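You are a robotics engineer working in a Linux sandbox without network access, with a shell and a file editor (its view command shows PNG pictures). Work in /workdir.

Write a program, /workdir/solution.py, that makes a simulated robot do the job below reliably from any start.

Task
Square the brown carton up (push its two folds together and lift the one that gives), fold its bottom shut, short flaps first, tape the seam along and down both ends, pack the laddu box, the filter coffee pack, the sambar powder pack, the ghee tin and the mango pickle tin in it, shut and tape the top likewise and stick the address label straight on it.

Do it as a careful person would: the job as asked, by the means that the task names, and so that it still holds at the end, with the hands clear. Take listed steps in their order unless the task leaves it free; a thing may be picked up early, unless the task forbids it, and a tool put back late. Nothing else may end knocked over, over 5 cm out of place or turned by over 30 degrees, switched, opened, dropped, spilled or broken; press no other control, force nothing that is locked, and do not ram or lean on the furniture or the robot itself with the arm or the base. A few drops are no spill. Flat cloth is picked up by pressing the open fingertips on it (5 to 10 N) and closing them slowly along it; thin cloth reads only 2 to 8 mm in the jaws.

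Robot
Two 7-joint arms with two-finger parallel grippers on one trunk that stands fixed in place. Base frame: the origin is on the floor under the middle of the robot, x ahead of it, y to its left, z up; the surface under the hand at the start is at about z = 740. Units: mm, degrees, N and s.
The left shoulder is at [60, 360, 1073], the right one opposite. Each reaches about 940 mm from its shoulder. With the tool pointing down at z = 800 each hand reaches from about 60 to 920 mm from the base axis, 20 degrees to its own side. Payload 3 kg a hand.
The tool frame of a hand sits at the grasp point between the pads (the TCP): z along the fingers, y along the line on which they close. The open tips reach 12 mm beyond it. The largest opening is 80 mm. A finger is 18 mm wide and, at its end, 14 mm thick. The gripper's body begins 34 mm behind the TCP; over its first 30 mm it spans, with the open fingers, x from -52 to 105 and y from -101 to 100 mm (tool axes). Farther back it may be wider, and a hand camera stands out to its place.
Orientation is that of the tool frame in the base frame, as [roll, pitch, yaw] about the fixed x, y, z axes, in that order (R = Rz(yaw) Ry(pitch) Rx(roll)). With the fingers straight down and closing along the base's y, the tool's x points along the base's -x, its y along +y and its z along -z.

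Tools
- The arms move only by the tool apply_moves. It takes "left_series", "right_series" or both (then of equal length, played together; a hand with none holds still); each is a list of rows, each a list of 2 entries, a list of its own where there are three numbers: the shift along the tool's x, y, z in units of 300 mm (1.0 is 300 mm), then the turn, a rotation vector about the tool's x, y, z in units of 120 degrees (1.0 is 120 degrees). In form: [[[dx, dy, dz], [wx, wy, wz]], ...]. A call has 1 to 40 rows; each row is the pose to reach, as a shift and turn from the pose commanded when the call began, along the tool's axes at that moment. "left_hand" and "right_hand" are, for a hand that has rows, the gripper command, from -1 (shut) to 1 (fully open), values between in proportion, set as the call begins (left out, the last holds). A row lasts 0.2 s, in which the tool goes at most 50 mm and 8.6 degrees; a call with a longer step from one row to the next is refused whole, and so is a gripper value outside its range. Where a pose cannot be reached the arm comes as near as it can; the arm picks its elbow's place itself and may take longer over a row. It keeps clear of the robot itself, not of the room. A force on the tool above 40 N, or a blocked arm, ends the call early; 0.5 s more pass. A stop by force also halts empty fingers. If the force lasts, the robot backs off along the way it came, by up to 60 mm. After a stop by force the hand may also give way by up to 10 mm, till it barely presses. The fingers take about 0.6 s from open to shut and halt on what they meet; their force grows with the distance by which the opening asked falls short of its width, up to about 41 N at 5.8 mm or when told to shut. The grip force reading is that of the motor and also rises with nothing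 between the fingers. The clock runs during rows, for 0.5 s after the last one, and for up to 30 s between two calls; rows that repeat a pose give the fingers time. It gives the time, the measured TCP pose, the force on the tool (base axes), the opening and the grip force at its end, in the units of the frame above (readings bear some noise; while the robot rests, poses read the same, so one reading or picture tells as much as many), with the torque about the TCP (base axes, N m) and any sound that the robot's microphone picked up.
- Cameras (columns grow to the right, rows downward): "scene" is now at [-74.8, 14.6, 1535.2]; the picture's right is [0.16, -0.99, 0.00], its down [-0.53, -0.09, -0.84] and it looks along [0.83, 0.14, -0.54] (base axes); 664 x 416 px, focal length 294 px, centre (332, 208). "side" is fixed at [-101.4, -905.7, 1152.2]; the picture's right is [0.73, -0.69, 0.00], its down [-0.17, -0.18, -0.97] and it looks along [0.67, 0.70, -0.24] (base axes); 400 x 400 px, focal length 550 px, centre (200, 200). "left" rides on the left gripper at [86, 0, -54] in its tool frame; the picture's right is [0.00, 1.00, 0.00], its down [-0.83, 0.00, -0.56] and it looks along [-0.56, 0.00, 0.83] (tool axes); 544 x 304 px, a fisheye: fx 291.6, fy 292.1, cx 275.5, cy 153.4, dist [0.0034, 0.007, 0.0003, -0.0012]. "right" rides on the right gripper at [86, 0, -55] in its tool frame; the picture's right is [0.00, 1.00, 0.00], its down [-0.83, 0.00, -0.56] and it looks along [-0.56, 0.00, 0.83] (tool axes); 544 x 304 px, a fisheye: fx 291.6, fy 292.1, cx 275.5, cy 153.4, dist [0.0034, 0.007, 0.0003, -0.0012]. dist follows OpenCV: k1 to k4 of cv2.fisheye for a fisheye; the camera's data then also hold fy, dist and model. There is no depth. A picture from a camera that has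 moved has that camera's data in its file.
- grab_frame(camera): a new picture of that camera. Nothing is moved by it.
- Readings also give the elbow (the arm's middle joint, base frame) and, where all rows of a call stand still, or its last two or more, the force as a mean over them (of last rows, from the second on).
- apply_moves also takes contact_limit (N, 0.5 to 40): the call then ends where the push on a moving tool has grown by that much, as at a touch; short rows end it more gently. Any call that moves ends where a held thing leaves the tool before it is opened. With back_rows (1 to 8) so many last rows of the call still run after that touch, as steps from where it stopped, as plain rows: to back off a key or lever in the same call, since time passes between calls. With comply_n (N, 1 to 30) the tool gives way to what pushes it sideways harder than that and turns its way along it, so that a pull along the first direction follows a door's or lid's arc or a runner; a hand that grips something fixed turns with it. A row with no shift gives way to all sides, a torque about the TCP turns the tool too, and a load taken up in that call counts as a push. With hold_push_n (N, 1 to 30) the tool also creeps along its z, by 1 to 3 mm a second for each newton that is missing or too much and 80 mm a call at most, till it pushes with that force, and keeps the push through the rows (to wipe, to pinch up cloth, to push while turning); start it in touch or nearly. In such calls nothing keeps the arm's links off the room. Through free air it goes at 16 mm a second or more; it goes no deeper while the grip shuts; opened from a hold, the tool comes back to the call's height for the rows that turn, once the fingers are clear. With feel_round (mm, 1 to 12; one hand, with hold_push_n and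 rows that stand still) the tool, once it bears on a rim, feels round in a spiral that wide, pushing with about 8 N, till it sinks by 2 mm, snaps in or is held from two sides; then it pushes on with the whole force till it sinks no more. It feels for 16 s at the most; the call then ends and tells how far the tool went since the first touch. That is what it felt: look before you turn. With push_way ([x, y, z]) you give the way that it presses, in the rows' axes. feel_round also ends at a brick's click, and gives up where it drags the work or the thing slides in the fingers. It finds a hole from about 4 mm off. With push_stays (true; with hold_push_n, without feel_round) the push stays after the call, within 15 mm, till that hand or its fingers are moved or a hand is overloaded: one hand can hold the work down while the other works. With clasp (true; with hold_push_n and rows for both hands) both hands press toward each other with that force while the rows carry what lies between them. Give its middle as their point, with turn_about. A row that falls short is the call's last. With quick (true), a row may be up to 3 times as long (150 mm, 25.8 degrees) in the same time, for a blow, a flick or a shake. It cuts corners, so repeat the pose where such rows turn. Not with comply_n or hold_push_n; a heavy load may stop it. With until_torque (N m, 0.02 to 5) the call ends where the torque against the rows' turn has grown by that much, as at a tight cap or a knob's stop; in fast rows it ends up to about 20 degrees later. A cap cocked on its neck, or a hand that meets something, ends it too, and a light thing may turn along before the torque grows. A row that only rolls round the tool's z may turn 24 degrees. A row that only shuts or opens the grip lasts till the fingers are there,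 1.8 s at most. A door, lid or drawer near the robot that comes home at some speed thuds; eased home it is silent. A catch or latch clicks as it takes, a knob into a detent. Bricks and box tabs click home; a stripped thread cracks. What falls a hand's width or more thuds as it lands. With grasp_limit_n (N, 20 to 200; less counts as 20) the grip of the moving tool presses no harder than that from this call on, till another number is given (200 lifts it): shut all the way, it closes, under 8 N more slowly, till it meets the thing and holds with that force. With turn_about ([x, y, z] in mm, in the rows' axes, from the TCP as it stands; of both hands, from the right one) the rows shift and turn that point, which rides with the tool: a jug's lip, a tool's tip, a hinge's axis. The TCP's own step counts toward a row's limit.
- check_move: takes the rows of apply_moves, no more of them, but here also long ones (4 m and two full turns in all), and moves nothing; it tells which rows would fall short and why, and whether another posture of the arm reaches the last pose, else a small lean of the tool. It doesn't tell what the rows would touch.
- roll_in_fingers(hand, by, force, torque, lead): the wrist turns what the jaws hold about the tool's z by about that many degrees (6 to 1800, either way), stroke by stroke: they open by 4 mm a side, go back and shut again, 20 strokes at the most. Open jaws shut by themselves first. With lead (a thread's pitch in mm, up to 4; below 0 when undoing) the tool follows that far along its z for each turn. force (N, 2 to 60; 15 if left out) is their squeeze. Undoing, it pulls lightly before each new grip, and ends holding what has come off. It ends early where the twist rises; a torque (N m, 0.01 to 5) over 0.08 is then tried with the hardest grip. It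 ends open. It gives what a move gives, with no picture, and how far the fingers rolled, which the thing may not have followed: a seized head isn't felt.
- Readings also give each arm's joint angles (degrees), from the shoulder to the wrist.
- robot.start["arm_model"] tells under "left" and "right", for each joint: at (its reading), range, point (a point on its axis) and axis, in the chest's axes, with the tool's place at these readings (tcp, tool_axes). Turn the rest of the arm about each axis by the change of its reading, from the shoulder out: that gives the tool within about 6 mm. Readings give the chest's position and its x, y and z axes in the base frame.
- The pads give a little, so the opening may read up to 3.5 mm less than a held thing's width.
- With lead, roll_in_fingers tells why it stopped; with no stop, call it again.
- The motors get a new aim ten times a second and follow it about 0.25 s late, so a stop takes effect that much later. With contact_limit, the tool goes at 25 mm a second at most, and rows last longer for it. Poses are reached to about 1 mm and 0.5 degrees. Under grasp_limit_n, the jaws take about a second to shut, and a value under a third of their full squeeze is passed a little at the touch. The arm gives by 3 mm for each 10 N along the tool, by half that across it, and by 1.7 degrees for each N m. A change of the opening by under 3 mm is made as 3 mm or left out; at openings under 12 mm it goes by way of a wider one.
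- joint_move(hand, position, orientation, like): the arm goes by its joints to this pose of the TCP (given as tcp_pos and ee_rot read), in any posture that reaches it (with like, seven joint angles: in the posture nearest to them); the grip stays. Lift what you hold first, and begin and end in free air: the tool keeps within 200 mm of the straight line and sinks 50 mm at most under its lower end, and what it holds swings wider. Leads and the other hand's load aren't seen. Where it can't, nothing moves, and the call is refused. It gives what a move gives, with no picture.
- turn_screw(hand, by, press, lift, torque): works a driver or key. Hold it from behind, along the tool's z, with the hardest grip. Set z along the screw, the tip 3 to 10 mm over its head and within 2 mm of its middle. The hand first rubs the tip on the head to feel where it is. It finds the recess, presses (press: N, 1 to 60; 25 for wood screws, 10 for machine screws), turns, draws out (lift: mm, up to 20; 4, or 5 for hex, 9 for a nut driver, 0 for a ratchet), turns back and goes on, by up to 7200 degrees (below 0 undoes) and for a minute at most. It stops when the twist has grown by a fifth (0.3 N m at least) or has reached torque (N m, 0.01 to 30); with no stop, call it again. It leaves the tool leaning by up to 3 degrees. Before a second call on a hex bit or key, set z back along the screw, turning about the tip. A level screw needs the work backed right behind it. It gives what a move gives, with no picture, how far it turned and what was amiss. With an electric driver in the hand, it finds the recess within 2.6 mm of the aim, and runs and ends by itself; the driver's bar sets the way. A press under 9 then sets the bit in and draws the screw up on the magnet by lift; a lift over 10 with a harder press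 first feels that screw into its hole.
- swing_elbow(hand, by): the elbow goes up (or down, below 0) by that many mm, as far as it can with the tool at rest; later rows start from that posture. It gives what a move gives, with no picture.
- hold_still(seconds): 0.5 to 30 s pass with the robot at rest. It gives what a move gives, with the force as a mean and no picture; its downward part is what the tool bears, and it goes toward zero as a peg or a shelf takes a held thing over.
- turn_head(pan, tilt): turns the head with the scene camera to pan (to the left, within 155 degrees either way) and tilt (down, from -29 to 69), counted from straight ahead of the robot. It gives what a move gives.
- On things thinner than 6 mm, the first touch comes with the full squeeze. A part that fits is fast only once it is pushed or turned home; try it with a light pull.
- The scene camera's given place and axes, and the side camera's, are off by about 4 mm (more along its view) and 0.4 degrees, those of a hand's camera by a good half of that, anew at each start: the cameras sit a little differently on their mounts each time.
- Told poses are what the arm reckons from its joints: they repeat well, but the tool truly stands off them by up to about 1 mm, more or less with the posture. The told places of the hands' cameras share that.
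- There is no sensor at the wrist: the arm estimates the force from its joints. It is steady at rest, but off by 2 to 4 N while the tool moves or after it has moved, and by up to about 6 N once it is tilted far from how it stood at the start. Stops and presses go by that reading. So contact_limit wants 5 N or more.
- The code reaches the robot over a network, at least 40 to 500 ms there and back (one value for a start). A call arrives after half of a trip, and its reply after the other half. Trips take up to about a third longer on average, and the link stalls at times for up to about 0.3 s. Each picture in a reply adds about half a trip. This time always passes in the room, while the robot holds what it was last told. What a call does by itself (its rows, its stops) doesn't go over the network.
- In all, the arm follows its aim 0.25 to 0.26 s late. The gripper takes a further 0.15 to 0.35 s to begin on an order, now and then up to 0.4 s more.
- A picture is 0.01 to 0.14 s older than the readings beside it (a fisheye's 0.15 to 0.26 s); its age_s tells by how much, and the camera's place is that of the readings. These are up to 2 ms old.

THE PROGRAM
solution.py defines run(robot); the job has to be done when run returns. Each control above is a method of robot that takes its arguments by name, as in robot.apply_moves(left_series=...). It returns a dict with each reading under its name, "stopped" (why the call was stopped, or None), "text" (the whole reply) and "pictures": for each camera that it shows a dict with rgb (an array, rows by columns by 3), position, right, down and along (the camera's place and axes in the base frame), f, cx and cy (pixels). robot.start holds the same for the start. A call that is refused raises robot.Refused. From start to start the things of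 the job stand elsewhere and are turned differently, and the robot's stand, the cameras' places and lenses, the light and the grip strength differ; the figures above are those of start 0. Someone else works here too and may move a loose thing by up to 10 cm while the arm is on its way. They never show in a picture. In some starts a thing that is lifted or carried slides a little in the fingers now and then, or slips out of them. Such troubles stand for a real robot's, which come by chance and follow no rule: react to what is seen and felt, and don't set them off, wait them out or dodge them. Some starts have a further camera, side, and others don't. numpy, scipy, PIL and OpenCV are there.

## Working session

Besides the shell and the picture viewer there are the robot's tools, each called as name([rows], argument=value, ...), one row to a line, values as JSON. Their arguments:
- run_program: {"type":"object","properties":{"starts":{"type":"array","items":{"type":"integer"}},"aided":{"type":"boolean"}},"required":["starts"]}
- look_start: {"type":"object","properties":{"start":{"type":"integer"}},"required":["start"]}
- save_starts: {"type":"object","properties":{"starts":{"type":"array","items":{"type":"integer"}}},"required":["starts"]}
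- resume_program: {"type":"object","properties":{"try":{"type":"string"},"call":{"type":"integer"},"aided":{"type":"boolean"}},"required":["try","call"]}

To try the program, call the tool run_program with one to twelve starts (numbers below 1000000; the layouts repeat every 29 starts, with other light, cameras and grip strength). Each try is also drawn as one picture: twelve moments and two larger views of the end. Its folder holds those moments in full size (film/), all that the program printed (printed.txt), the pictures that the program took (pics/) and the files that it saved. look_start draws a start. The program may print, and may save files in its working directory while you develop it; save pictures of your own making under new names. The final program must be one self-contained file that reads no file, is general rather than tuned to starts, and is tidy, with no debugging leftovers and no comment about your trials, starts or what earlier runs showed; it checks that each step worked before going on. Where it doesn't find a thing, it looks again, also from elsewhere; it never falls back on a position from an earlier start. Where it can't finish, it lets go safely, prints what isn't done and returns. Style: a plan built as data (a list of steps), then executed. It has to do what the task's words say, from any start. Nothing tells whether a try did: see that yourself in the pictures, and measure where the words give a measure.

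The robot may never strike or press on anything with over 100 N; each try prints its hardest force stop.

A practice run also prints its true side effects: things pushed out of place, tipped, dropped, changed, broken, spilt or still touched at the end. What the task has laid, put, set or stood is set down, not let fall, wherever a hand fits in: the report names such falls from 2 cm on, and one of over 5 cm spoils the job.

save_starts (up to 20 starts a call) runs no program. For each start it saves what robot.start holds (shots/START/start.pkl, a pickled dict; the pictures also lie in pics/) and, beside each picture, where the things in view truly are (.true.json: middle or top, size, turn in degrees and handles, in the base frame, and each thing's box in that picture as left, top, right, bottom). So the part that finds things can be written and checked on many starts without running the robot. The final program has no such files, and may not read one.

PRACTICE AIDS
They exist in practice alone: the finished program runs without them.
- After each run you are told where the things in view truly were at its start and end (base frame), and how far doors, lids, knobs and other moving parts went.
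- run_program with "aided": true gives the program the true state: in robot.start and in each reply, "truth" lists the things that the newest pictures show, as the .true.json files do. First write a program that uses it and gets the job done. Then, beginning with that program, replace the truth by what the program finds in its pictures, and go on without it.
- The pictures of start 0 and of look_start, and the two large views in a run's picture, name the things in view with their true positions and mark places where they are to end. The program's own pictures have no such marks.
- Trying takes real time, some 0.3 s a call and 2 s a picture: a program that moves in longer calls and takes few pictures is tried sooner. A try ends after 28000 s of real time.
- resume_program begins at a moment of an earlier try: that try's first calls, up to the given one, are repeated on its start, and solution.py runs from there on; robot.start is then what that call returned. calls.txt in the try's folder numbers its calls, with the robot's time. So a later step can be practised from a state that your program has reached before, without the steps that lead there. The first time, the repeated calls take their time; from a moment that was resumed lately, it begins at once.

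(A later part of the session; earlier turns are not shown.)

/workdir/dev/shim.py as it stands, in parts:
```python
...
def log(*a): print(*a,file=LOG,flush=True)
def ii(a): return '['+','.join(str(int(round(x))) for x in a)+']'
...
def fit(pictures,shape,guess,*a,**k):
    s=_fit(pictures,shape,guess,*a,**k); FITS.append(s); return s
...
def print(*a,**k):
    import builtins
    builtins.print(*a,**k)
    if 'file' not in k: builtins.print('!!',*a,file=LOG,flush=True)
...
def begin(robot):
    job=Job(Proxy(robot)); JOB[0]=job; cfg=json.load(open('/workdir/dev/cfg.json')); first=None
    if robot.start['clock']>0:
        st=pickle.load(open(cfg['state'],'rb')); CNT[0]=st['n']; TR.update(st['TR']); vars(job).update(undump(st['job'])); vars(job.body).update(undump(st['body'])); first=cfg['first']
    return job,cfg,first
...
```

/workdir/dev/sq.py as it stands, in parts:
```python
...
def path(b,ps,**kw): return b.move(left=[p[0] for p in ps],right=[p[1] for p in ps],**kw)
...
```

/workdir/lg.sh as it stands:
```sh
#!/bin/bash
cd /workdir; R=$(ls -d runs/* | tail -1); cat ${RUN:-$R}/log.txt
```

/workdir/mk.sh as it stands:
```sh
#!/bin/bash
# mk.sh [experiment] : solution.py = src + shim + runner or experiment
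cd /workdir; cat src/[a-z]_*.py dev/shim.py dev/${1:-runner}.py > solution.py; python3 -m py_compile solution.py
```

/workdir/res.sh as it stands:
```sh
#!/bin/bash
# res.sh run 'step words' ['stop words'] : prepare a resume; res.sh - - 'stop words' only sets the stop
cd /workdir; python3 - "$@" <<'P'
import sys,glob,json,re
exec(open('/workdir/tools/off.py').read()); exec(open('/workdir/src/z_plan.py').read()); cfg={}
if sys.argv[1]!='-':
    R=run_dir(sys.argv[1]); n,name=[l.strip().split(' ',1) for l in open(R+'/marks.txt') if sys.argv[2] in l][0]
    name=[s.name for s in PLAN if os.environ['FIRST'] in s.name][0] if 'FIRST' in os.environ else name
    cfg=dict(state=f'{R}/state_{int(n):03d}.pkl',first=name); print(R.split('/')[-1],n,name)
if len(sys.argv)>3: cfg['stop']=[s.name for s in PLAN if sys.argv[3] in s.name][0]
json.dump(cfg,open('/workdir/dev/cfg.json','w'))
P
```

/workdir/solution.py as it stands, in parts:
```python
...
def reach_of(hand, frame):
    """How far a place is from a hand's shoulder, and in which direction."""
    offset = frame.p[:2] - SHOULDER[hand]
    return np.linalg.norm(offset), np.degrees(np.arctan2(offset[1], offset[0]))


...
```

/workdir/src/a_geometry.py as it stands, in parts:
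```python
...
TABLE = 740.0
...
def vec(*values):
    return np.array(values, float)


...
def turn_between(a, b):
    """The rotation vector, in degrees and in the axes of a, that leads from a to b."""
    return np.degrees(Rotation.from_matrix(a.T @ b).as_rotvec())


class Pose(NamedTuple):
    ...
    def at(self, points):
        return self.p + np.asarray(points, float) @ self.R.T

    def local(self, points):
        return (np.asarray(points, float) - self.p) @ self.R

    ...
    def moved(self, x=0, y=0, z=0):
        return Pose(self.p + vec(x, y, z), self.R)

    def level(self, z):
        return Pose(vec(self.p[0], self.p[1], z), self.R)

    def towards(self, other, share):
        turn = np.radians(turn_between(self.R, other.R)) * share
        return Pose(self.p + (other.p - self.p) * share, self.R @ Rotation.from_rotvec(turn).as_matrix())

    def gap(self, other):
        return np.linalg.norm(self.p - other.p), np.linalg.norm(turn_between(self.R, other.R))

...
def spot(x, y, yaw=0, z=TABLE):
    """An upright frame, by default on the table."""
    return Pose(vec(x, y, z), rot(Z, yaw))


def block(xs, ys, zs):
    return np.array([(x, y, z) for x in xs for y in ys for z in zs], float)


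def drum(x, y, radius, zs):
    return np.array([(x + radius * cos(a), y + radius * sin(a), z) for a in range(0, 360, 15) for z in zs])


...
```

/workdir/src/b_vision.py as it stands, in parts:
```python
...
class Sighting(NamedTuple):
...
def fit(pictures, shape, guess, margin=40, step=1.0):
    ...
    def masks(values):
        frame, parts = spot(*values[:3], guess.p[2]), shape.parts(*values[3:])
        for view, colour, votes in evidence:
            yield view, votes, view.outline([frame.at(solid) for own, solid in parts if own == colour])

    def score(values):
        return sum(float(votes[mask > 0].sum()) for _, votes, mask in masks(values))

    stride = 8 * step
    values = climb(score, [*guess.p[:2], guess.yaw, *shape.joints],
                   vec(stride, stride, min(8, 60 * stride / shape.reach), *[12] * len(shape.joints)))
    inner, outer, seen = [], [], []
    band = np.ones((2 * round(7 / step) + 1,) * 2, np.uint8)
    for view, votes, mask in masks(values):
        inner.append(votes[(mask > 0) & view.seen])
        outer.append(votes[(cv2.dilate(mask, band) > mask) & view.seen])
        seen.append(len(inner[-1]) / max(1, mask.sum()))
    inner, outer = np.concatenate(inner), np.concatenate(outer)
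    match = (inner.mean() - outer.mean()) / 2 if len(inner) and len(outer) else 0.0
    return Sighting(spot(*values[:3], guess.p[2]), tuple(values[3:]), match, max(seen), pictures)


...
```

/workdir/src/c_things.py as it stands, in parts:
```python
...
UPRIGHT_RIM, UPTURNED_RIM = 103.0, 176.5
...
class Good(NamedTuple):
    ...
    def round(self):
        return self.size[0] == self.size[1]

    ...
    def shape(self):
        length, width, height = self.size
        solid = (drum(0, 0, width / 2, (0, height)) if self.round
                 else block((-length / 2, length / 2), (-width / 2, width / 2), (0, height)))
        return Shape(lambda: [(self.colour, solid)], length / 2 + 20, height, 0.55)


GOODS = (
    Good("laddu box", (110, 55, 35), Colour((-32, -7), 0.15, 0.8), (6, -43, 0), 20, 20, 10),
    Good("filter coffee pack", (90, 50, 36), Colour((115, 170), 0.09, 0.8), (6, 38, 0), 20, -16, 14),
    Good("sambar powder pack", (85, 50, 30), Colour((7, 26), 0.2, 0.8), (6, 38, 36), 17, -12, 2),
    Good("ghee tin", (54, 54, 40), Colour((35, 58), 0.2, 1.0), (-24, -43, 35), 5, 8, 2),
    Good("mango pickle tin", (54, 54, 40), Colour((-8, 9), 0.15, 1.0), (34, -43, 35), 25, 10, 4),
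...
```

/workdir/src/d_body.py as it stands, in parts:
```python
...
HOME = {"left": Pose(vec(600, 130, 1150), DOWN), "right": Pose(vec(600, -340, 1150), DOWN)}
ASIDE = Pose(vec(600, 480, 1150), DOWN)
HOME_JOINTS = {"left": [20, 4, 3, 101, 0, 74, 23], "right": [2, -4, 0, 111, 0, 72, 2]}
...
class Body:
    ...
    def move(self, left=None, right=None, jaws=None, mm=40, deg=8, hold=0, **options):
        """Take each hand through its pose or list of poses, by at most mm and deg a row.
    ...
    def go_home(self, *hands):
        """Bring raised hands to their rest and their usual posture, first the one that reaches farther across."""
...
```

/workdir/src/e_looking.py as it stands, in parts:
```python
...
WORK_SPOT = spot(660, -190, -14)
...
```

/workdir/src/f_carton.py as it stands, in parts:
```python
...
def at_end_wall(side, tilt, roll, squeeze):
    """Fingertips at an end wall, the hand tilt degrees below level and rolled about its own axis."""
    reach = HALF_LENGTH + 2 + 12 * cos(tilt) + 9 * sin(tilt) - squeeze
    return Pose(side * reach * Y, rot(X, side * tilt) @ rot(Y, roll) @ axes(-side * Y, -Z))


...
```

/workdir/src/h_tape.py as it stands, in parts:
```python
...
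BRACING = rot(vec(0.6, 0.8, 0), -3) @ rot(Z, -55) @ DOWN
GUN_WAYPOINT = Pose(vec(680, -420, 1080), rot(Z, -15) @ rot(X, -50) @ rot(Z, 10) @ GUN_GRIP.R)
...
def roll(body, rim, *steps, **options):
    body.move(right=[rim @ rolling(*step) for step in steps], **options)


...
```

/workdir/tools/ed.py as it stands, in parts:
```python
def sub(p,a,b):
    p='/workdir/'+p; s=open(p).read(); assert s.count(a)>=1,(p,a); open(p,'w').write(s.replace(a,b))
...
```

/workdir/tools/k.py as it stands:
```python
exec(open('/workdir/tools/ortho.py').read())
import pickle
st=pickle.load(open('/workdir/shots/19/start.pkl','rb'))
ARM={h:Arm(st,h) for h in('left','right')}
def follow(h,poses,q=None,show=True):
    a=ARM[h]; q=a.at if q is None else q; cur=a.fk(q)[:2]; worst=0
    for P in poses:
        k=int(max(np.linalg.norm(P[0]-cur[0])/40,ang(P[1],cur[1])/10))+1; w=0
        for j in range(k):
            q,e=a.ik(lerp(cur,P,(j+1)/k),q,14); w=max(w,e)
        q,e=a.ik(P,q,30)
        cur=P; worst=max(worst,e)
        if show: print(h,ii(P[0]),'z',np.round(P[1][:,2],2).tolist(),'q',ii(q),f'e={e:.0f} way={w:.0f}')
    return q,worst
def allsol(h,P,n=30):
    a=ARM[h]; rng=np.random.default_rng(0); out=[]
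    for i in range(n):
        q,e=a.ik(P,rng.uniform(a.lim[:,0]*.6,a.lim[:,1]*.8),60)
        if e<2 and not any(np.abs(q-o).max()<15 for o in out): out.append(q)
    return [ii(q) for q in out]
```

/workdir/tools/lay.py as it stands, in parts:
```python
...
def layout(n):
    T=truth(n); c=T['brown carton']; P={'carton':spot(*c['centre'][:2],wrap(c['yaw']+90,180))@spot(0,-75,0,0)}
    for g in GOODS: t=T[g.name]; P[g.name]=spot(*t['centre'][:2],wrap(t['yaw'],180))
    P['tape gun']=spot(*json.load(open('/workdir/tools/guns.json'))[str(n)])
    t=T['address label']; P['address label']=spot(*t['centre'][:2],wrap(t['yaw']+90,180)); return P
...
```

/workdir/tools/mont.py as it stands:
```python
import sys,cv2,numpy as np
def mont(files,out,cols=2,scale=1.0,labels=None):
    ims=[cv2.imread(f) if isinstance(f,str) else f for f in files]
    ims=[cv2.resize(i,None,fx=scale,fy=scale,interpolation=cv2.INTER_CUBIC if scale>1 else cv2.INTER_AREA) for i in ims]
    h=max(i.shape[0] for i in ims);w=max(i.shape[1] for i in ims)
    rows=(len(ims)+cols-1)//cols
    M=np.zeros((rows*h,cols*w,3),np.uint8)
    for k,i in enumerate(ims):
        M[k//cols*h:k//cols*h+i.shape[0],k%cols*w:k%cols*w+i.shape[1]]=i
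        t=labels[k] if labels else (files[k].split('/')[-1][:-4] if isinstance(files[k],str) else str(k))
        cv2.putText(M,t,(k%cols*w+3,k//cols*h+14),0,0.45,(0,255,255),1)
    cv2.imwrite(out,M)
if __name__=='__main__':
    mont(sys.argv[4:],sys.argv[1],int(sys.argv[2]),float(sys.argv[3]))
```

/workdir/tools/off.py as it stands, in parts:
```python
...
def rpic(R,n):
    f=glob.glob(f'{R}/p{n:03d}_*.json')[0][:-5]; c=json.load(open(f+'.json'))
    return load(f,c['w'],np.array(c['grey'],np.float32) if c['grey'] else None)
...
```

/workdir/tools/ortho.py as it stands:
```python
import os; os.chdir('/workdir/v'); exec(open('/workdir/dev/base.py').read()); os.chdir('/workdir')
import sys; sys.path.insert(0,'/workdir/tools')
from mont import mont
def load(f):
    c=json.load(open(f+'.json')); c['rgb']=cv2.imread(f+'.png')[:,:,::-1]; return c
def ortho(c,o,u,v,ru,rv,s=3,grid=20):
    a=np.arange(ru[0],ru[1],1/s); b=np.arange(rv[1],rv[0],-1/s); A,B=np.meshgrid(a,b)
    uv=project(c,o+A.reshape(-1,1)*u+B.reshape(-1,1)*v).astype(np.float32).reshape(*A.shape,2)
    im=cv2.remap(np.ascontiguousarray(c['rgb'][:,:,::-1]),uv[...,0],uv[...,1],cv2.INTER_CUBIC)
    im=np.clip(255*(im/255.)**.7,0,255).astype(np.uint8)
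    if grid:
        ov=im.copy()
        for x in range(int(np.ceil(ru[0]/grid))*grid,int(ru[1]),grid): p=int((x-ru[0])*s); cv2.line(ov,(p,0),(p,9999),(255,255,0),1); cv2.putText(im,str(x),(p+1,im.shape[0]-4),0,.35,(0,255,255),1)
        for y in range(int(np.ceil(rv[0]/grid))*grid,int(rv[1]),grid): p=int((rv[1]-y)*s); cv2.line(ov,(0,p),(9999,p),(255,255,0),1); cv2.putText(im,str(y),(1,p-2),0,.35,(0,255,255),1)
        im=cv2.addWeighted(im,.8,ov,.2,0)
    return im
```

View /workdir/v/lay.png

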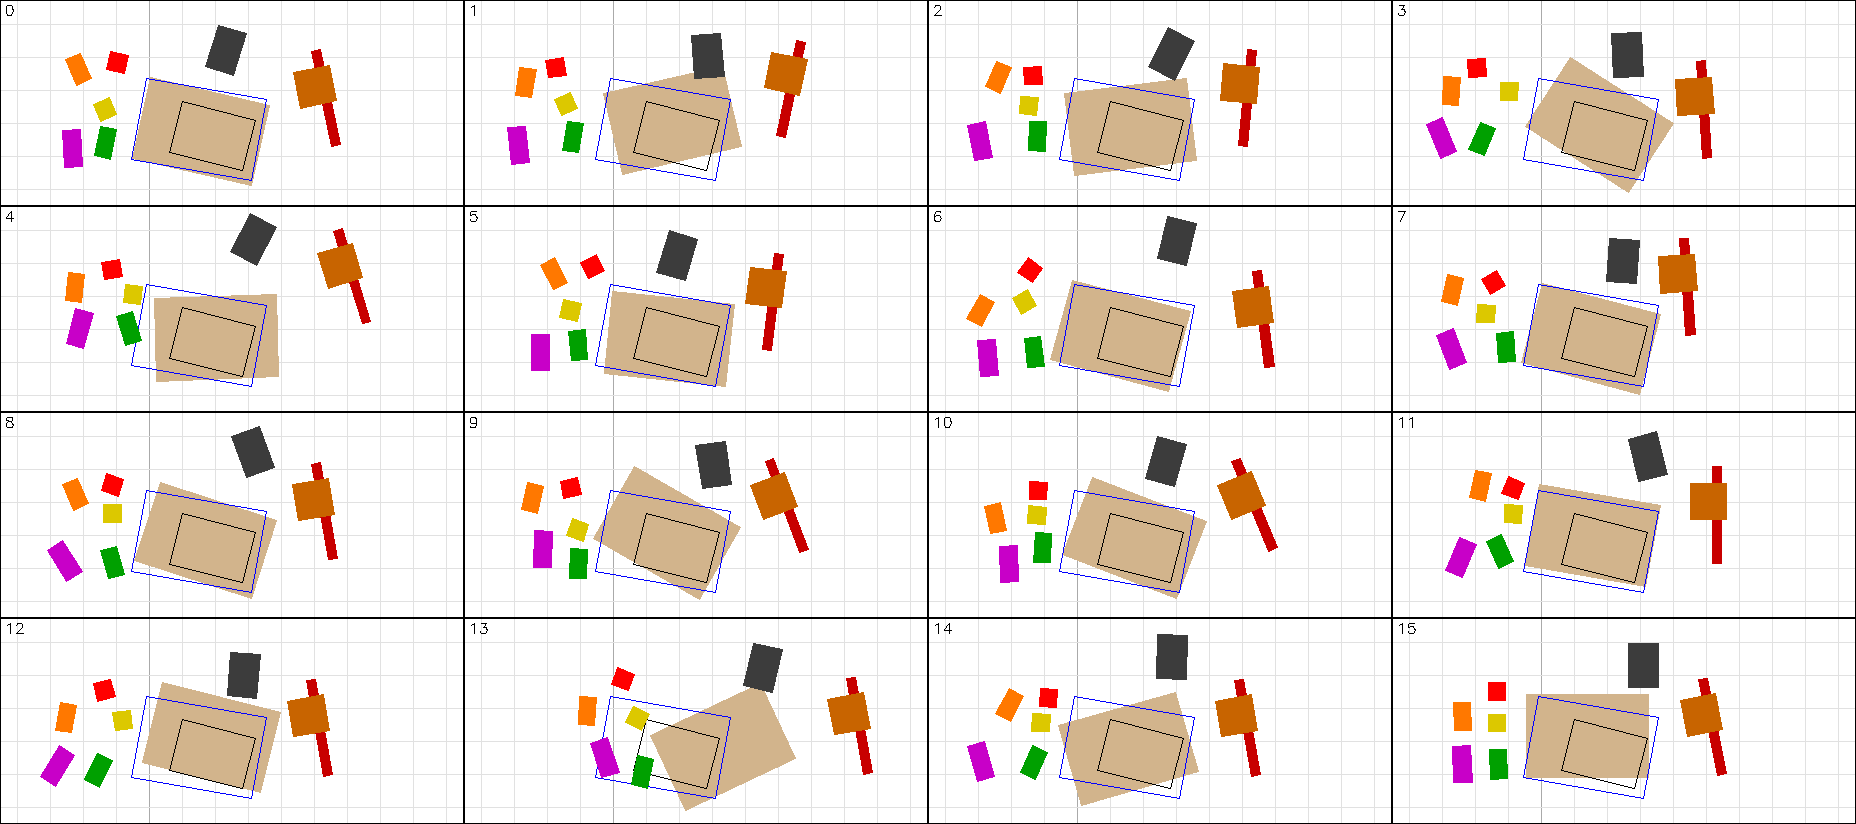

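```bash
cd /workdir && ls runs/070_start9/p13[01]*png; python3 - <<'E'
import cv2,glob,numpy as np
ims=[]
for f in sorted(glob.glob('/workdir/runs/070_start9/p13[01]*png')):
    im=cv2.imread(f); print(f,im.shape)
    if 'scene' in f: im=im[130:330,200:480]
    im=cv2.resize(im,None,fx=700/im.shape[0],fy=700/im.shape[0],interpolation=cv2.INTER_CUBIC); ims.append(im)
cv2.imwrite('/tmp/a.png',np.hstack(ims))
E
cat > /tmp/t.py <<'E'
exec(open('/workdir/tools/off.py').read()); exec(open('/workdir/tools/k.py').read())
print(ARM['left'].lim.T)
hold=spot(658,-195,-15)@spot(-22,-15,0,115); land=WORK_SPOT@spot(36,0,0,147.5); aloft_=land.level(TABLE+190)
for la in (90,-90):
    steps=[(hold.moved(z=190),50,0,-50),(hold.moved(z=70),0,0,-25),(hold,0,0,7),(aloft_,0,0,7),(aloft_,0,45,7),(aloft_,0,90,7),(land,0,90,7),(land.moved(z=50),15,90,-45),(land.level(1100),50,0,-90)]
    P=[tuple(f@at_end_wall(1,s,r+la,p)) for f,s,r,p in steps]
    follow('left',[tuple(HOME['left'])]+P,np.array(HOME_JOINTS['left'],float))
E
python3 /tmp/t.py
```

```text
runs/070_start9/p130_scene.png
runs/070_start9/p131_side.png
/workdir/runs/070_start9/p130_scene.png (416, 664, 3)
/workdir/runs/070_start9/p131_side.png (400, 400, 3)
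[[-164.  -99. -164.    6. -164.  -33. -209.]
 [ 164.   99.  164.  174.  164.  179.  119.]]
left [600,130,1150] z [-0.0, -0.0, -1.0] q [19,4,5,101,0,74,23] e=0 way=0
left [679,-31,1045] z [-0.17, -0.62, -0.77] q [18,32,8,83,40,64,-8] e=0 way=0
left [672,-58,925] z [-0.26, -0.97, 0.0] q [8,55,14,80,83,81,-44] e=0 way=0
left [664,-89,855] z [-0.26, -0.97, 0.0] q [11,64,15,73,83,78,-47] e=0 way=0
left [724,-83,930] z [-0.24, -0.97, 0.0] q [11,66,15,61,81,79,-35] e=0 way=0
left [724,-83,930] z [-0.24, -0.97, 0.0] q [11,66,15,61,81,79,10] e=0 way=0
left [724,-83,930] z [-0.24, -0.97, 0.0] q [11,65,15,61,81,79,55] e=0 way=0
left [724,-83,888] z [-0.24, -0.97, 0.0] q [11,71,16,56,79,79,54] e=0 way=0
left [737,-31,938] z [-0.23, -0.94, -0.26] q [10,57,11,66,70,75,59] e=0 way=0
left [748,13,1100] z [-0.16, -0.62, -0.77] q [14,42,7,59,36,78,-3] e=0 way=0
left [600,130,1150] z [-0.0, -0.0, -1.0] q [19,4,5,101,0,74,23] e=0 way=0
left [679,-31,1045] z [-0.17, -0.62, -0.77] q [50,37,-36,81,64,76,119] e=133 way=129
left [672,-58,925] z [-0.26, -0.97, 0.0] q [12,54,9,80,86,83,119] e=51 way=116
left [664,-89,855] z [-0.26, -0.97, 0.0] q [14,64,11,74,86,80,119] e=42 way=46
left [724,-83,930] z [-0.24, -0.97, 0.0] q [14,65,10,61,85,82,119] e=77 way=77
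left [724,-83,930] z [-0.24, -0.97, 0.0] q [15,65,7,61,87,82,119] e=212 way=212
left [724,-83,930] z [-0.24, -0.97, 0.0] q [16,64,6,61,88,83,119] e=347 way=347
left [724,-83,888] z [-0.24, -0.97, 0.0] q [16,70,6,57,88,83,119] e=343 way=347
left [737,-31,938] z [-0.23, -0.94, -0.26] q [21,57,-8,67,84,83,119] e=356 way=360
left [748,13,1100] z [-0.16, -0.62, -0.77] q [36,46,-35,58,64,89,119] e=154 way=342
```

View /tmp/a.png

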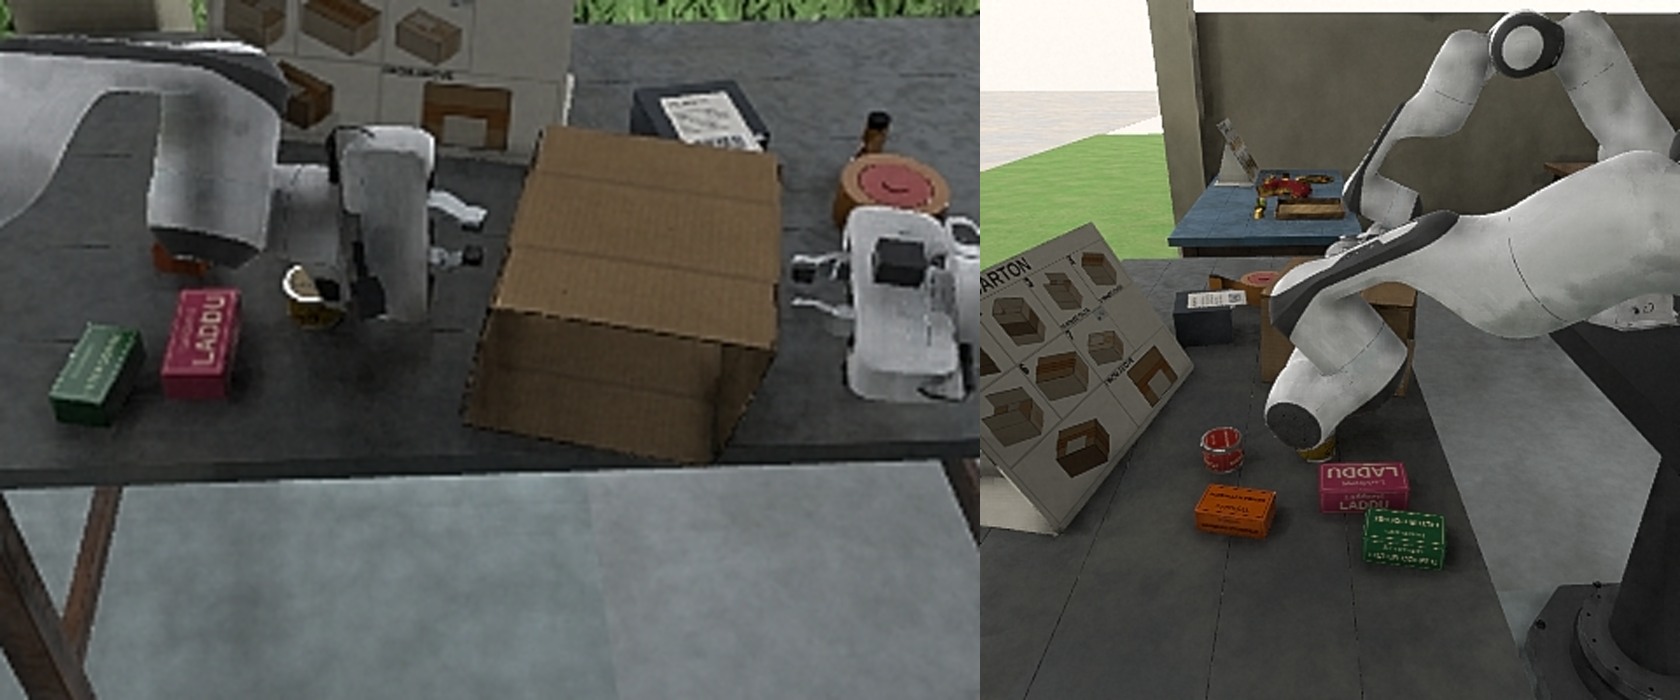

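```bash
cd /workdir && cat runs/070_start12/printed.txt | head; cat > dev/exp.py <<'E'
def rows_for(body,hand,way,mm=90,deg=20):
    o=body.aim[hand]; pts=[o]+way; rows=[]
    for a,b in zip(pts,pts[1:]):
        g=a.gap(b); n=max(1,int(np.ceil(max(g[0]/mm,g[1]/deg))))
        rows+=[a.towards(b,(i+1)/n) for i in range(n)]
    return [[(o.local(r.p)/300).tolist(),(turn_between(o.R,r.R)/120).tolist()] for r in rows]
def run(robot):
    job,cfg,first=begin(robot); body=job.body; body.go_home(); body.move(left=ASIDE,jaws=0)
    global log
    _log=log; shown=0
    for x,y,yaw in [(660,-200,-14),(660,-185,-14),(660,-170,-14),(660,-200,-6),(660,-185,-6),(660,-170,-6),(660,-200,2),(660,-185,2),(680,-190,-14),(640,-190,-14),(680,-190,-6),(640,-190,-6)]:
        rim=spot(x,y,yaw).moved(z=UPTURNED_RIM); log=lambda *a:None
        try:
            body.move(right=GUN_WAYPOINT); roll(body,rim,(-170,36,85),(-60,12,85),(20,9,55),(105,9,45),(134,12,35),(134,-8,16))
            s=f'{x},{y},{yaw}: q{ii(body.reply["right_joint angles"])} '
            for bx,by in [(0,78),(0,58),(0,38),(0,18),(25,58),(-25,58),(25,78)]:
                brace=Pose(rim.at(vec(bx,by,6)),BRACING)
                way=[Pose(vec(560,400,1230),BRACING),Pose(vec(600,30,1200),BRACING),brace.moved(z=90),brace.moved(z=60),brace.moved(z=28),brace]
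                r=body.robot.check_move(left_series=rows_for(body,'left',way,45,20))
                t=r['text'] if isinstance(r,dict) else str(r)
                if shown<2 and (shown==0 or 'short' in t): _log(t[:700]); shown+=1
                s+=f' ({bx},{by})'+('ok' if 'short' not in t else 'NO')
            _log(s)
            roll(body,rim,(140,0,40),(180,0,85),(230,170,85),(-200,170,85))
        except Trouble as e: _log(x,y,yaw,'T',e); body.go_home('right')
E
./res.sh - ; ./mk.sh exp
```

```text
Trouble in 'tape the bottom': the hand has landed on the tape gun
Trouble in 'tape the bottom': the hand has landed on the tape gun
Trouble in 'tape the bottom': the hand has landed on the tape gun
Trouble in 'tape the bottom': the hand has landed on the tape gun
```

run_program(starts=[19])

```text
start 19: the program ran to its end; ended at 236 s after 123 calls; force stops 0; side effects: none; picture: runs/071_start19/film.png
truly, at the start (base frame, mm): brown carton middle [715.0, -65.0, 742.0], turned -90.0 degrees; laddu box middle [630.0, 240.0, 757.0], turned 2.0 degrees; brown carton inside top [670.0, -65.0, 818.0], turned -90.0 degrees; filter coffee pack middle [630.0, 130.0, 758.0], turned 2.0 degrees; sambar powder pack middle [775.0, 240.0, 755.0], turned 2.0 degrees; ghee tin middle [755.0, 135.0, 760.0], turned -90.0 degrees; mango pickle tin middle [850.0, 135.0, 760.0], turned -90.0 degrees; address label middle [920.0, -310.0, 815.0], turned -90.0 degrees; brown carton back bottom flap middle [626.0, -215.0, 751.0], turned to 0.0 degrees (shut 90.0, open 0.0); brown carton right bottom flap middle [630.0, -250.0, 744.0], turned to -0.0 degrees (shut 90.0, open 0.0); brown carton back wall middle [715.0, -215.0, 751.0], turned to 178.0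 degrees (shut 90.0, open 0.0); brown carton right wall middle [715.0, -251.0, 744.0], turned to 2.0 degrees (shut 90.0, open 0.0); brown carton back top flap middle [804.0, -215.0, 751.0], turned to 0.0 degrees (shut 90.0, open 0.0); brown carton front bottom flap middle [626.0, -65.0, 742.0], turned to 0.0 degrees (shut 90.0, open 0.0); brown carton left bottom flap middle [630.0, -30.0, 748.0], turned to 0.0 degrees (shut 90.0, open 0.0); red tape gun middle [744.0, -496.0, 769.0], turned 10.0 degrees
truly, at the end (base frame, mm): brown carton middle [715.0, -65.0, 742.0], turned -90.0 degrees; laddu box middle [630.0, 240.0, 757.0], turned 2.0 degrees; brown carton inside top [670.0, -65.0, 818.0], turned -90.0 degrees; filter coffee pack middle [630.0, 130.0, 758.0], turned 2.0 degrees; sambar powder pack middle [775.0, 240.0, 755.0], turned 2.0 degrees; ghee tin middle [755.0, 135.0, 760.0], turned -90.0 degrees; mango pickle tin middle [850.0, 135.0, 760.0], turned -90.0 degrees; address label middle [920.0, -310.0, 815.0], turned -90.0 degrees
truly, parts that move: brown carton back bottom flap turns from 90 (shut) to 0 (open) degrees: 0 at the start, 0 to 0 on the way, 0 at the end; brown carton right bottom flap turns from 90 (shut) to 0 (open) degrees: -0 at the start, -0 to -0 on the way, -0 at the end; brown carton back wall turns from 90 (shut) to 0 (open) degrees: 178 at the start, 178 to 178 on the way, 178 at the end; brown carton right wall turns from 90 (shut) to 0 (open) degrees: 2 at the start, 2 to 2 on the way, 2 at the end; brown carton back top flap turns from 90 (shut) to 0 (open) degrees: 0 at the start, 0 to 0 on the way, 0 at the end; brown carton front bottom flap turns from 90 (shut) to 0 (open) degrees: 0 at the start, 0 to 0 on the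 way, 0 at the end; brown carton left bottom flap turns from 90 (shut) to 0 (open) degrees: 0 at the start, 0 to 0 on the way, 0 at the end; brown carton left wall turns from 90 (shut) to 0 (open) degrees: 2 at the start, 2 to 2 on the way, 2 at the end
```

```bash
cd /workdir && ./lg.sh | cut -c1-700
```

```text
#1 Jr [2,-4,0,111,0,72,2] 
#2 Jl [11,5,12,101,-1,74,24] 
#3 L[600,479,1150] w0.0 g32 |  
every row is in reach
left hand would fall short: row 18, 20, 21 (row 18: the arm would meet the other arm; short by 32.0 mm and 0.0 degrees; no clear posture reaches the last pose from here; it does with the tool turned by [-30.0, 5.0, -1.0] degrees about the base axes)
660,-200,-14: q[39,55,12,69,-101,83,-133]  (0,78)ok (0,58)NO (0,38)NO (0,18)NO (25,58)NO (-25,58)NO (25,78)NO
660,-185,-14: q[40,58,14,64,-101,84,-135]  (0,78)ok (0,58)NO (0,38)NO (0,18)NO (25,58)NO (-25,58)NO (25,78)ok
660,-170,-14: q[40,61,16,59,-102,85,-137]  (0,78)ok (0,58)ok (0,38)NO (0,18)NO (25,58)ok (-25,58)NO (25,78)ok
660,-200,-6: q[32,47,23,85,-110,83,-127]  (0,78)ok (0,58)ok (0,38)NO (0,18)NO (25,58)NO (-25,58)NO (25,78)ok
660,-185,-6: q[40,48,14,81,-104,80,-128]  (0,78)ok (0,58)ok (0,38)ok (0,18)NO (25,58)ok (-25,58)ok (25,78)ok
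660,-170,-6: q[43,49,10,77,-102,79,-129]  (0,78)ok (0,58)ok (0,38)ok (0,18)ok (25,58)ok (-25,58)ok (25,78)ok
660,-200,2: q[84,46,-45,97,-82,48,-118]  (0,78)ok (0,58)ok (0,38)ok (0,18)NO (25,58)ok (-25,58)ok (25,78)ok
660,-185,2: q[88,52,-50,94,-74,45,-121]  (0,78)ok (0,58)ok (0,38)ok (0,18)ok (25,58)ok (-25,58)ok (25,78)ok
680,-190,-14: q[66,66,-38,60,-59,62,-140]  (0,78)ok (0,58)ok (0,38)NO (0,18)NO (25,58)NO (-25,58)ok (25,78)NO
640,-190,-14: q[65,56,-26,72,-72,68,-133]  (0,78)ok (0,58)ok (0,38)ok (0,18)ok (25,58)ok (-25,58)ok (25,78)ok
680,-190,-6: q[68,53,-32,78,-76,58,-129]  (0,78)ok (0,58)ok (0,38)NO (0,18)NO (25,58)NO (-25,58)ok (25,78)NO
640,-190,-6: q[72,48,-30,86,-78,61,-126]  (0,78)ok (0,58)ok (0,38)ok (0,18)ok (25,58)ok (-25,58)ok (25,78)ok
```

```bash
cd /workdir && cat tools/ed.py; cat > /tmp/e.py <<'E'
exec(open('/workdir/tools/ed.py').read())
sub('b_vision','''    band = np.ones((2 * round(7 / step) + 1,) * 2, np.uint8)
    for view, votes, mask in masks(values):
        inner.append(votes[(mask > 0) & view.seen])
        outer.append(votes[(cv2.dilate(mask, band) > mask) & view.seen])
''','''    blur, band = (np.ones((2 * round(width / step) + 1,) * 2, np.uint8) for width in (4, 11))
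    for view, votes, mask in masks(values):
        inner.append(votes[(mask > 0) & view.seen])
        outer.append(votes[(cv2.dilate(mask, band) > cv2.dilate(mask, blur)) & view.seen])
''')
E
python3 /tmp/e.py; cat > tools/matches.py <<'E'
# re-fit every logged sighting of some runs; print the spread of matches by shape
exec(open('/workdir/tools/off.py').read())
import re,collections
from multiprocessing import Pool
SH={k:v for k,v in globals().items() if isinstance(v,Shape)}; SH.update({g.name:g.shape for g in GOODS})
def jobs(R):
    last=0
    L=open(R+'/log.txt').read().splitlines(); pics=sorted(int(os.path.basename(f)[1:4]) for f in glob.glob(R+'/p*_[lr]*.json'))
    for l in L:
        if l.startswith('#'): last=int(l.split()[0][1:])
        m=re.match(r'\s+see (.+?) \[(-?\d+),(-?\d+)\] (\S+) (\[\S+\])?',l)
        if m and m[1] in SH:
            ns=[n for n in (last+1,last+2) if n in pics][:2 if m[1].isupper() and m[1] not in('TAPE_GUN','LABEL') else 1]
            if ns: yield R,ns,m[1],(int(m[2]),int(m[3]),float(m[4])),tuple(eval(m[5])) if m[5] else ()
def do(j):
    R,ns,name,g,jo=j; sh=SH[name]; P=[rpic(R,n) for n in ns]; fine=float(np.clip(sh.reach/200,.5,1))
    out={name:fit(P,sh._replace(joints=jo),spot(*g),30,fine).match}
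    if name in('FLAT','TUBE','UPTURNED_OPEN','UPTURNED_SHUT','UPRIGHT_OPEN','UPRIGHT_SPREAD','UPRIGHT_SHUT') and len(ns)==2 and os.environ.get('CROSS'):
        for o in('FLAT','TUBE','UPTURNED_OPEN','UPTURNED_SHUT','UPRIGHT_OPEN','UPRIGHT_SPREAD','UPRIGHT_SHUT'):
            if o!=name: f=fit(P,SH[o],spot(*g),110,3); out[name+' as '+o]=fit(P,SH[o]._replace(joints=f.joints),f.frame,30,1.5).match
    return out
if __name__=='__main__':
    J=[j for a in sys.argv[1:] for R in sorted(glob.glob(f'/workdir/runs/{int(a):03d}_*')) for j in jobs(R)]
    D=collections.defaultdict(list)
    with Pool() as p:
        for o in p.map(do,J,2):
            for k,v in o.items(): D[k].append(v)
    for k in sorted(D):
        v=np.array(D[k])
        if ' as ' not in k or v.max()>.6: print(f'{k:36s} n={len(v):3d} min {v.min():.2f} med {np.median(v):.2f} max {v.max():.2f}')
E
nproc; time CROSS=1 OMP_NUM_THREADS=1 python3 tools/matches.py 64 66 70
```

```text
def sub(p,a,b):
    p='/workdir/'+p; s=open(p).read(); assert s.count(a)>=1,(p,a); open(p,'w').write(s.replace(a,b))
def between(p,a,b,new):
    p='/workdir/'+p; s=open(p).read(); i=s.index(a); j=s.index(b,i) if b else len(s); open(p,'w').write(s[:i]+new+s[j:])
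2
FLAT                                 n= 25 min 0.69 med 0.78 max 0.85
FLAT as UPRIGHT_SPREAD               n= 25 min 0.41 med 0.57 max 0.62
LABEL                                n=  2 min 0.88 med 0.89 max 0.90
TAPE_GUN                             n= 17 min 0.77 med 0.82 max 0.88
TUBE                                 n= 11 min 0.83 med 0.89 max 0.94
TUBE as UPRIGHT_SPREAD               n= 11 min 0.54 med 0.60 max 0.63
UPRIGHT_OPEN                         n=  3 min 0.63 med 0.67 max 0.74
UPRIGHT_OPEN as UPTURNED_SHUT        n=  3 min 0.70 med 0.71 max 0.76
UPRIGHT_SHUT                         n= 16 min 0.66 med 0.80 max 0.89
UPRIGHT_SHUT as UPRIGHT_SPREAD       n= 10 min 0.42 med 0.74 max 0.90
UPRIGHT_SPREAD                       n= 21 min 0.63 med 0.74 max 0.89
UPTURNED_OPEN                        n=  5 min 0.52 med 0.67 max 0.71
UPTURNED_SHUT                        n= 23 min 0.74 med 0.82 max 0.92
UPTURNED_SHUT as UPRIGHT_OPEN        n= 12 min 0.72 med 0.81 max 0.91
UPTURNED_SHUT as UPRIGHT_SPREAD      n= 12 min 0.44 med 0.69 max 0.85
filter coffee pack                   n= 10 min 0.73 med 0.84 max 0.89
ghee tin                             n=  7 min 0.90 med 0.93 max 0.95
laddu box                            n=  5 min 0.77 med 0.89 max 0.91
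mango pickle tin                     n=  8 min 0.85 med 0.86 max 0.93
sambar powder pack                   n=  6 min 0.58 med 0.59 max 0.83Traceback (most recent call last):
  File "/tmp/e.py", line 2, in <module>
    sub('b_vision','''    band = np.ones((2 * round(7 / step) + 1,) * 2, np.uint8)
    ~~~^^^^^^^^^^^^^^^^^^^^^^^^^^^^^^^^^^^^^^^^^^^^^^^^^^^^^^^^^^^^^^^^^^^^^^^^^^^
        for view, votes, mask in masks(values):
        ^^^^^^^^^^^^^^^^^^^^^^^^^^^^^^^^^^^^^^^
    ...<5 lines>...
            outer.append(votes[(cv2.dilate(mask, band) > cv2.dilate(mask, blur)) & view.seen])
            ^^^^^^^^^^^^^^^^^^^^^^^^^^^^^^^^^^^^^^^^^^^^^^^^^^^^^^^^^^^^^^^^^^^^^^^^^^^^^^^^^^
    ''')
    ^^^^
  File "<string>", line 2, in sub
FileNotFoundError: [Errno 2] No such file or directory: '/workdir/b_vision'

real	0m41.909s
user	1m19.158s
sys	0m2.285s
```

```bash
cd /workdir && cat > tools/ed.py <<'E'
import glob
def _p(p): return '/workdir/'+p if '/' in p else glob.glob(f'/workdir/src/{p}*')[0]
def sub(p,a,b):
    p=_p(p); s=open(p).read(); assert s.count(a)>=1,(p,a); open(p,'w').write(s.replace(a,b))
def between(p,a,b,new):
    p=_p(p); s=open(p).read(); i=s.index(a); j=s.index(b,i) if b else len(s); open(p,'w').write(s[:i]+new+s[j:])
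E
python3 /tmp/e.py; CROSS=1 OMP_NUM_THREADS=1 python3 tools/matches.py 64 66 70
```

```text
FLAT                                 n= 25 min 0.80 med 0.96 max 0.98
FLAT as UPRIGHT_SPREAD               n= 25 min 0.46 med 0.70 max 0.76
LABEL                                n=  2 min 0.96 med 0.96 max 0.96
TAPE_GUN                             n= 17 min 0.88 med 0.89 max 0.92
TUBE                                 n= 11 min 0.94 med 0.95 max 0.97
TUBE as UPRIGHT_OPEN                 n= 11 min 0.50 med 0.57 max 0.61
TUBE as UPRIGHT_SPREAD               n= 11 min 0.67 med 0.74 max 0.78
UPRIGHT_OPEN                         n=  3 min 0.75 med 0.76 max 0.79
UPRIGHT_OPEN as UPRIGHT_SPREAD       n=  3 min 0.60 med 0.64 max 0.65
UPRIGHT_OPEN as UPTURNED_SHUT        n=  3 min 0.73 med 0.77 max 0.77
UPRIGHT_SHUT                         n= 16 min 0.70 med 0.84 max 0.93
UPRIGHT_SHUT as FLAT                 n= 10 min 0.40 med 0.56 max 0.62
UPRIGHT_SHUT as UPRIGHT_SPREAD       n= 10 min 0.54 med 0.80 max 0.93
UPRIGHT_SPREAD                       n= 21 min 0.77 med 0.81 max 0.94
UPTURNED_OPEN                        n=  5 min 0.66 med 0.73 max 0.75
UPTURNED_SHUT                        n= 23 min 0.80 med 0.85 max 0.93
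UPTURNED_SHUT as TUBE                n= 12 min 0.50 med 0.54 max 0.63
UPTURNED_SHUT as UPRIGHT_OPEN        n= 12 min 0.79 med 0.86 max 0.93
UPTURNED_SHUT as UPRIGHT_SPREAD      n= 12 min 0.57 med 0.80 max 0.94
filter coffee pack                   n= 10 min 0.86 med 0.96 max 0.99
ghee tin                             n=  7 min 0.91 med 0.94 max 0.97
laddu box                            n=  5 min 0.96 med 0.98 max 0.99
mango pickle tin                     n=  8 min 0.85 med 0.87 max 0.94
sambar powder pack                   n=  6 min 0.69 med 0.70 max 0.98
```

```bash
cd /workdir && cat > /tmp/t.py <<'E'
__name__='x'
exec(open('/workdir/tools/lay.py').read())
def gap(F,pts,x,y): 
    Q=F.local(pts); dx=np.maximum(np.maximum(x[0]-Q[:,0],Q[:,0]-x[1]),0); dy=np.maximum(np.maximum(y[0]-Q[:,1],Q[:,1]-y[1]),0); return np.hypot(dx,dy).min()
def dense(g):
    l,w,h=g.size
    return drum(0,0,w/2,(0,)) if g.round else block(np.linspace(-l/2,l/2,23),np.linspace(-w/2,w/2,11),(0,))
for n in range(16):
    P=layout(n); F=P['carton']; near=np.clip(reach_of('left',F@spot(0,200,0,0))[0]-775,0,85); s=f'{n:2d} near {near:2.0f}'
    roll_=P['tape gun'].at(drum(71,26,55.5,(0,))); lab=P['address label'].at(block(np.linspace(-57,75,14),np.linspace(-45,45,10),(0,)))
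    for G,x,a in((F,-near,12),(spot(680,-160,-10),0,6),(spot(668,-160,-10),0,6)):
        H=G@spot(x,-194-a,0,0); s+=f" | roll {gap(H,roll_,(-101,101),(-31,31)):3.0f} lab {gap(H,lab,(-101,101),(-31,31)):3.0f} flat-lab {gap(G,lab,(-126,126),(-187,187)):3.0f}"
        H=G@spot(x,194+a,0,0); d={g.name[0]:gap(H,P[g.name].at(dense(g)),(-39,39),(-9,9)) for g in GOODS}; k=min(d,key=d.get); s+=f' {k}{d[k]:3.0f}'
        d={g.name[0]:gap(G,P[g.name].at(dense(g)),(-126,126),(-187,187)) for g in GOODS}; k=min(d,key=d.get); s+=f' flat-{k}{d[k]:3.0f}'
    print(s)
E
python3 /tmp/t.py
```

```text
 0 near  0 | roll  74 lab 146 flat-lab  62 f 39 flat-f 62 | roll  65 lab 129 flat-lab  52 f 48 flat-f 70 | roll  72 lab 138 flat-lab  64 f 50 flat-f 72
 1 near  0 | roll  73 lab   0 flat-lab   0 f 52 flat-f 79 | roll 106 lab  91 flat-lab  40 f 41 flat-f 62 | roll 114 lab 103 flat-lab  52 f 43 flat-f 64
 2 near  0 | roll  53 lab  35 flat-lab   0 f 37 flat-f 64 | roll  63 lab  94 flat-lab  45 f 43 flat-f 55 | roll  72 lab 104 flat-lab  56 f 43 flat-f 57
 3 near 54 | roll 128 lab 208 flat-lab  18 g 43 flat-g 71 | roll  17 lab  98 flat-lab  40 g 44 flat-g 60 | roll  26 lab 110 flat-lab  52 g 52 flat-g 62
 4 near  0 | roll 124 lab 122 flat-lab  88 f 12 flat-g 36 | roll 176 lab 143 flat-lab 111 f  0 flat-f  0 | roll 183 lab 155 flat-lab 123 f  0 flat-f  0
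 5 near  0 | roll  38 lab 165 flat-lab  54 f 33 flat-f 52 | roll  48 lab 159 flat-lab  48 f 32 flat-f 35 | roll  59 lab 167 flat-lab  60 f 31 flat-f 37
 6 near  0 | roll  99 lab 161 flat-lab 130 f 31 flat-f 20 | roll  74 lab 143 flat-lab 113 f 58 flat-f 55 | roll  77 lab 155 flat-lab 125 f 57 flat-f 57
 7 near  0 | roll 102 lab 128 flat-lab  53 f 17 flat-f 16 | roll  72 lab 104 flat-lab  41 f 32 flat-f 35 | roll  84 lab 114 flat-lab  53 f 31 flat-f 37
 8 near  0 | roll  67 lab 165 flat-lab  94 g 52 flat-f 40 | roll  59 lab 134 flat-lab  89 g 47 flat-f 31 | roll  67 lab 146 flat-lab 101 f 45 flat-f 30
 9 near 49 | roll 151 lab 184 flat-lab  43 g 20 flat-g 25 | roll  58 lab 100 flat-lab  51 f 34 flat-f 36 | roll  66 lab 112 flat-lab  62 f 28 flat-f 36
10 near  9 | roll  90 lab 151 flat-lab  54 f 37 flat-f 33 | roll  67 lab 109 flat-lab  61 f 27 flat-f 41 | roll  75 lab 120 flat-lab  73 f 27 flat-f 43
11 near  0 | roll  54 lab 105 flat-lab  60 g  8 flat-g 36 | roll  64 lab 121 flat-lab  77 g 21 flat-g 43 | roll  71 lab 133 flat-lab  89 g 25 flat-g 45
12 near  9 | roll   0 lab  91 flat-lab   9 g 31 flat-g 59 | roll  30 lab  82 flat-lab  43 g 16 flat-g 38 | roll  37 lab  94 flat-lab  55 g 19 flat-g 40
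13 near  0 | roll  96 lab   0 flat-lab   0 f  3 flat-f 19 | roll 256 lab 124 flat-lab 101 l  0 flat-l  0 | roll 258 lab 135 flat-lab 113 l  0 flat-l  0
14 near  0 | roll  51 lab  53 flat-lab  39 f 29 flat-g 24 | roll  30 lab 138 flat-lab  95 f 39 flat-m 57 | roll  37 lab 150 flat-lab 107 f 38 flat-m 59
15 near  0 | roll  53 lab  47 flat-lab  22 f 32 flat-f 57 | roll  34 lab 113 flat-lab  72 f 54 flat-f 57 | roll  41 lab 125 flat-lab  84 f 54 flat-f 58
```

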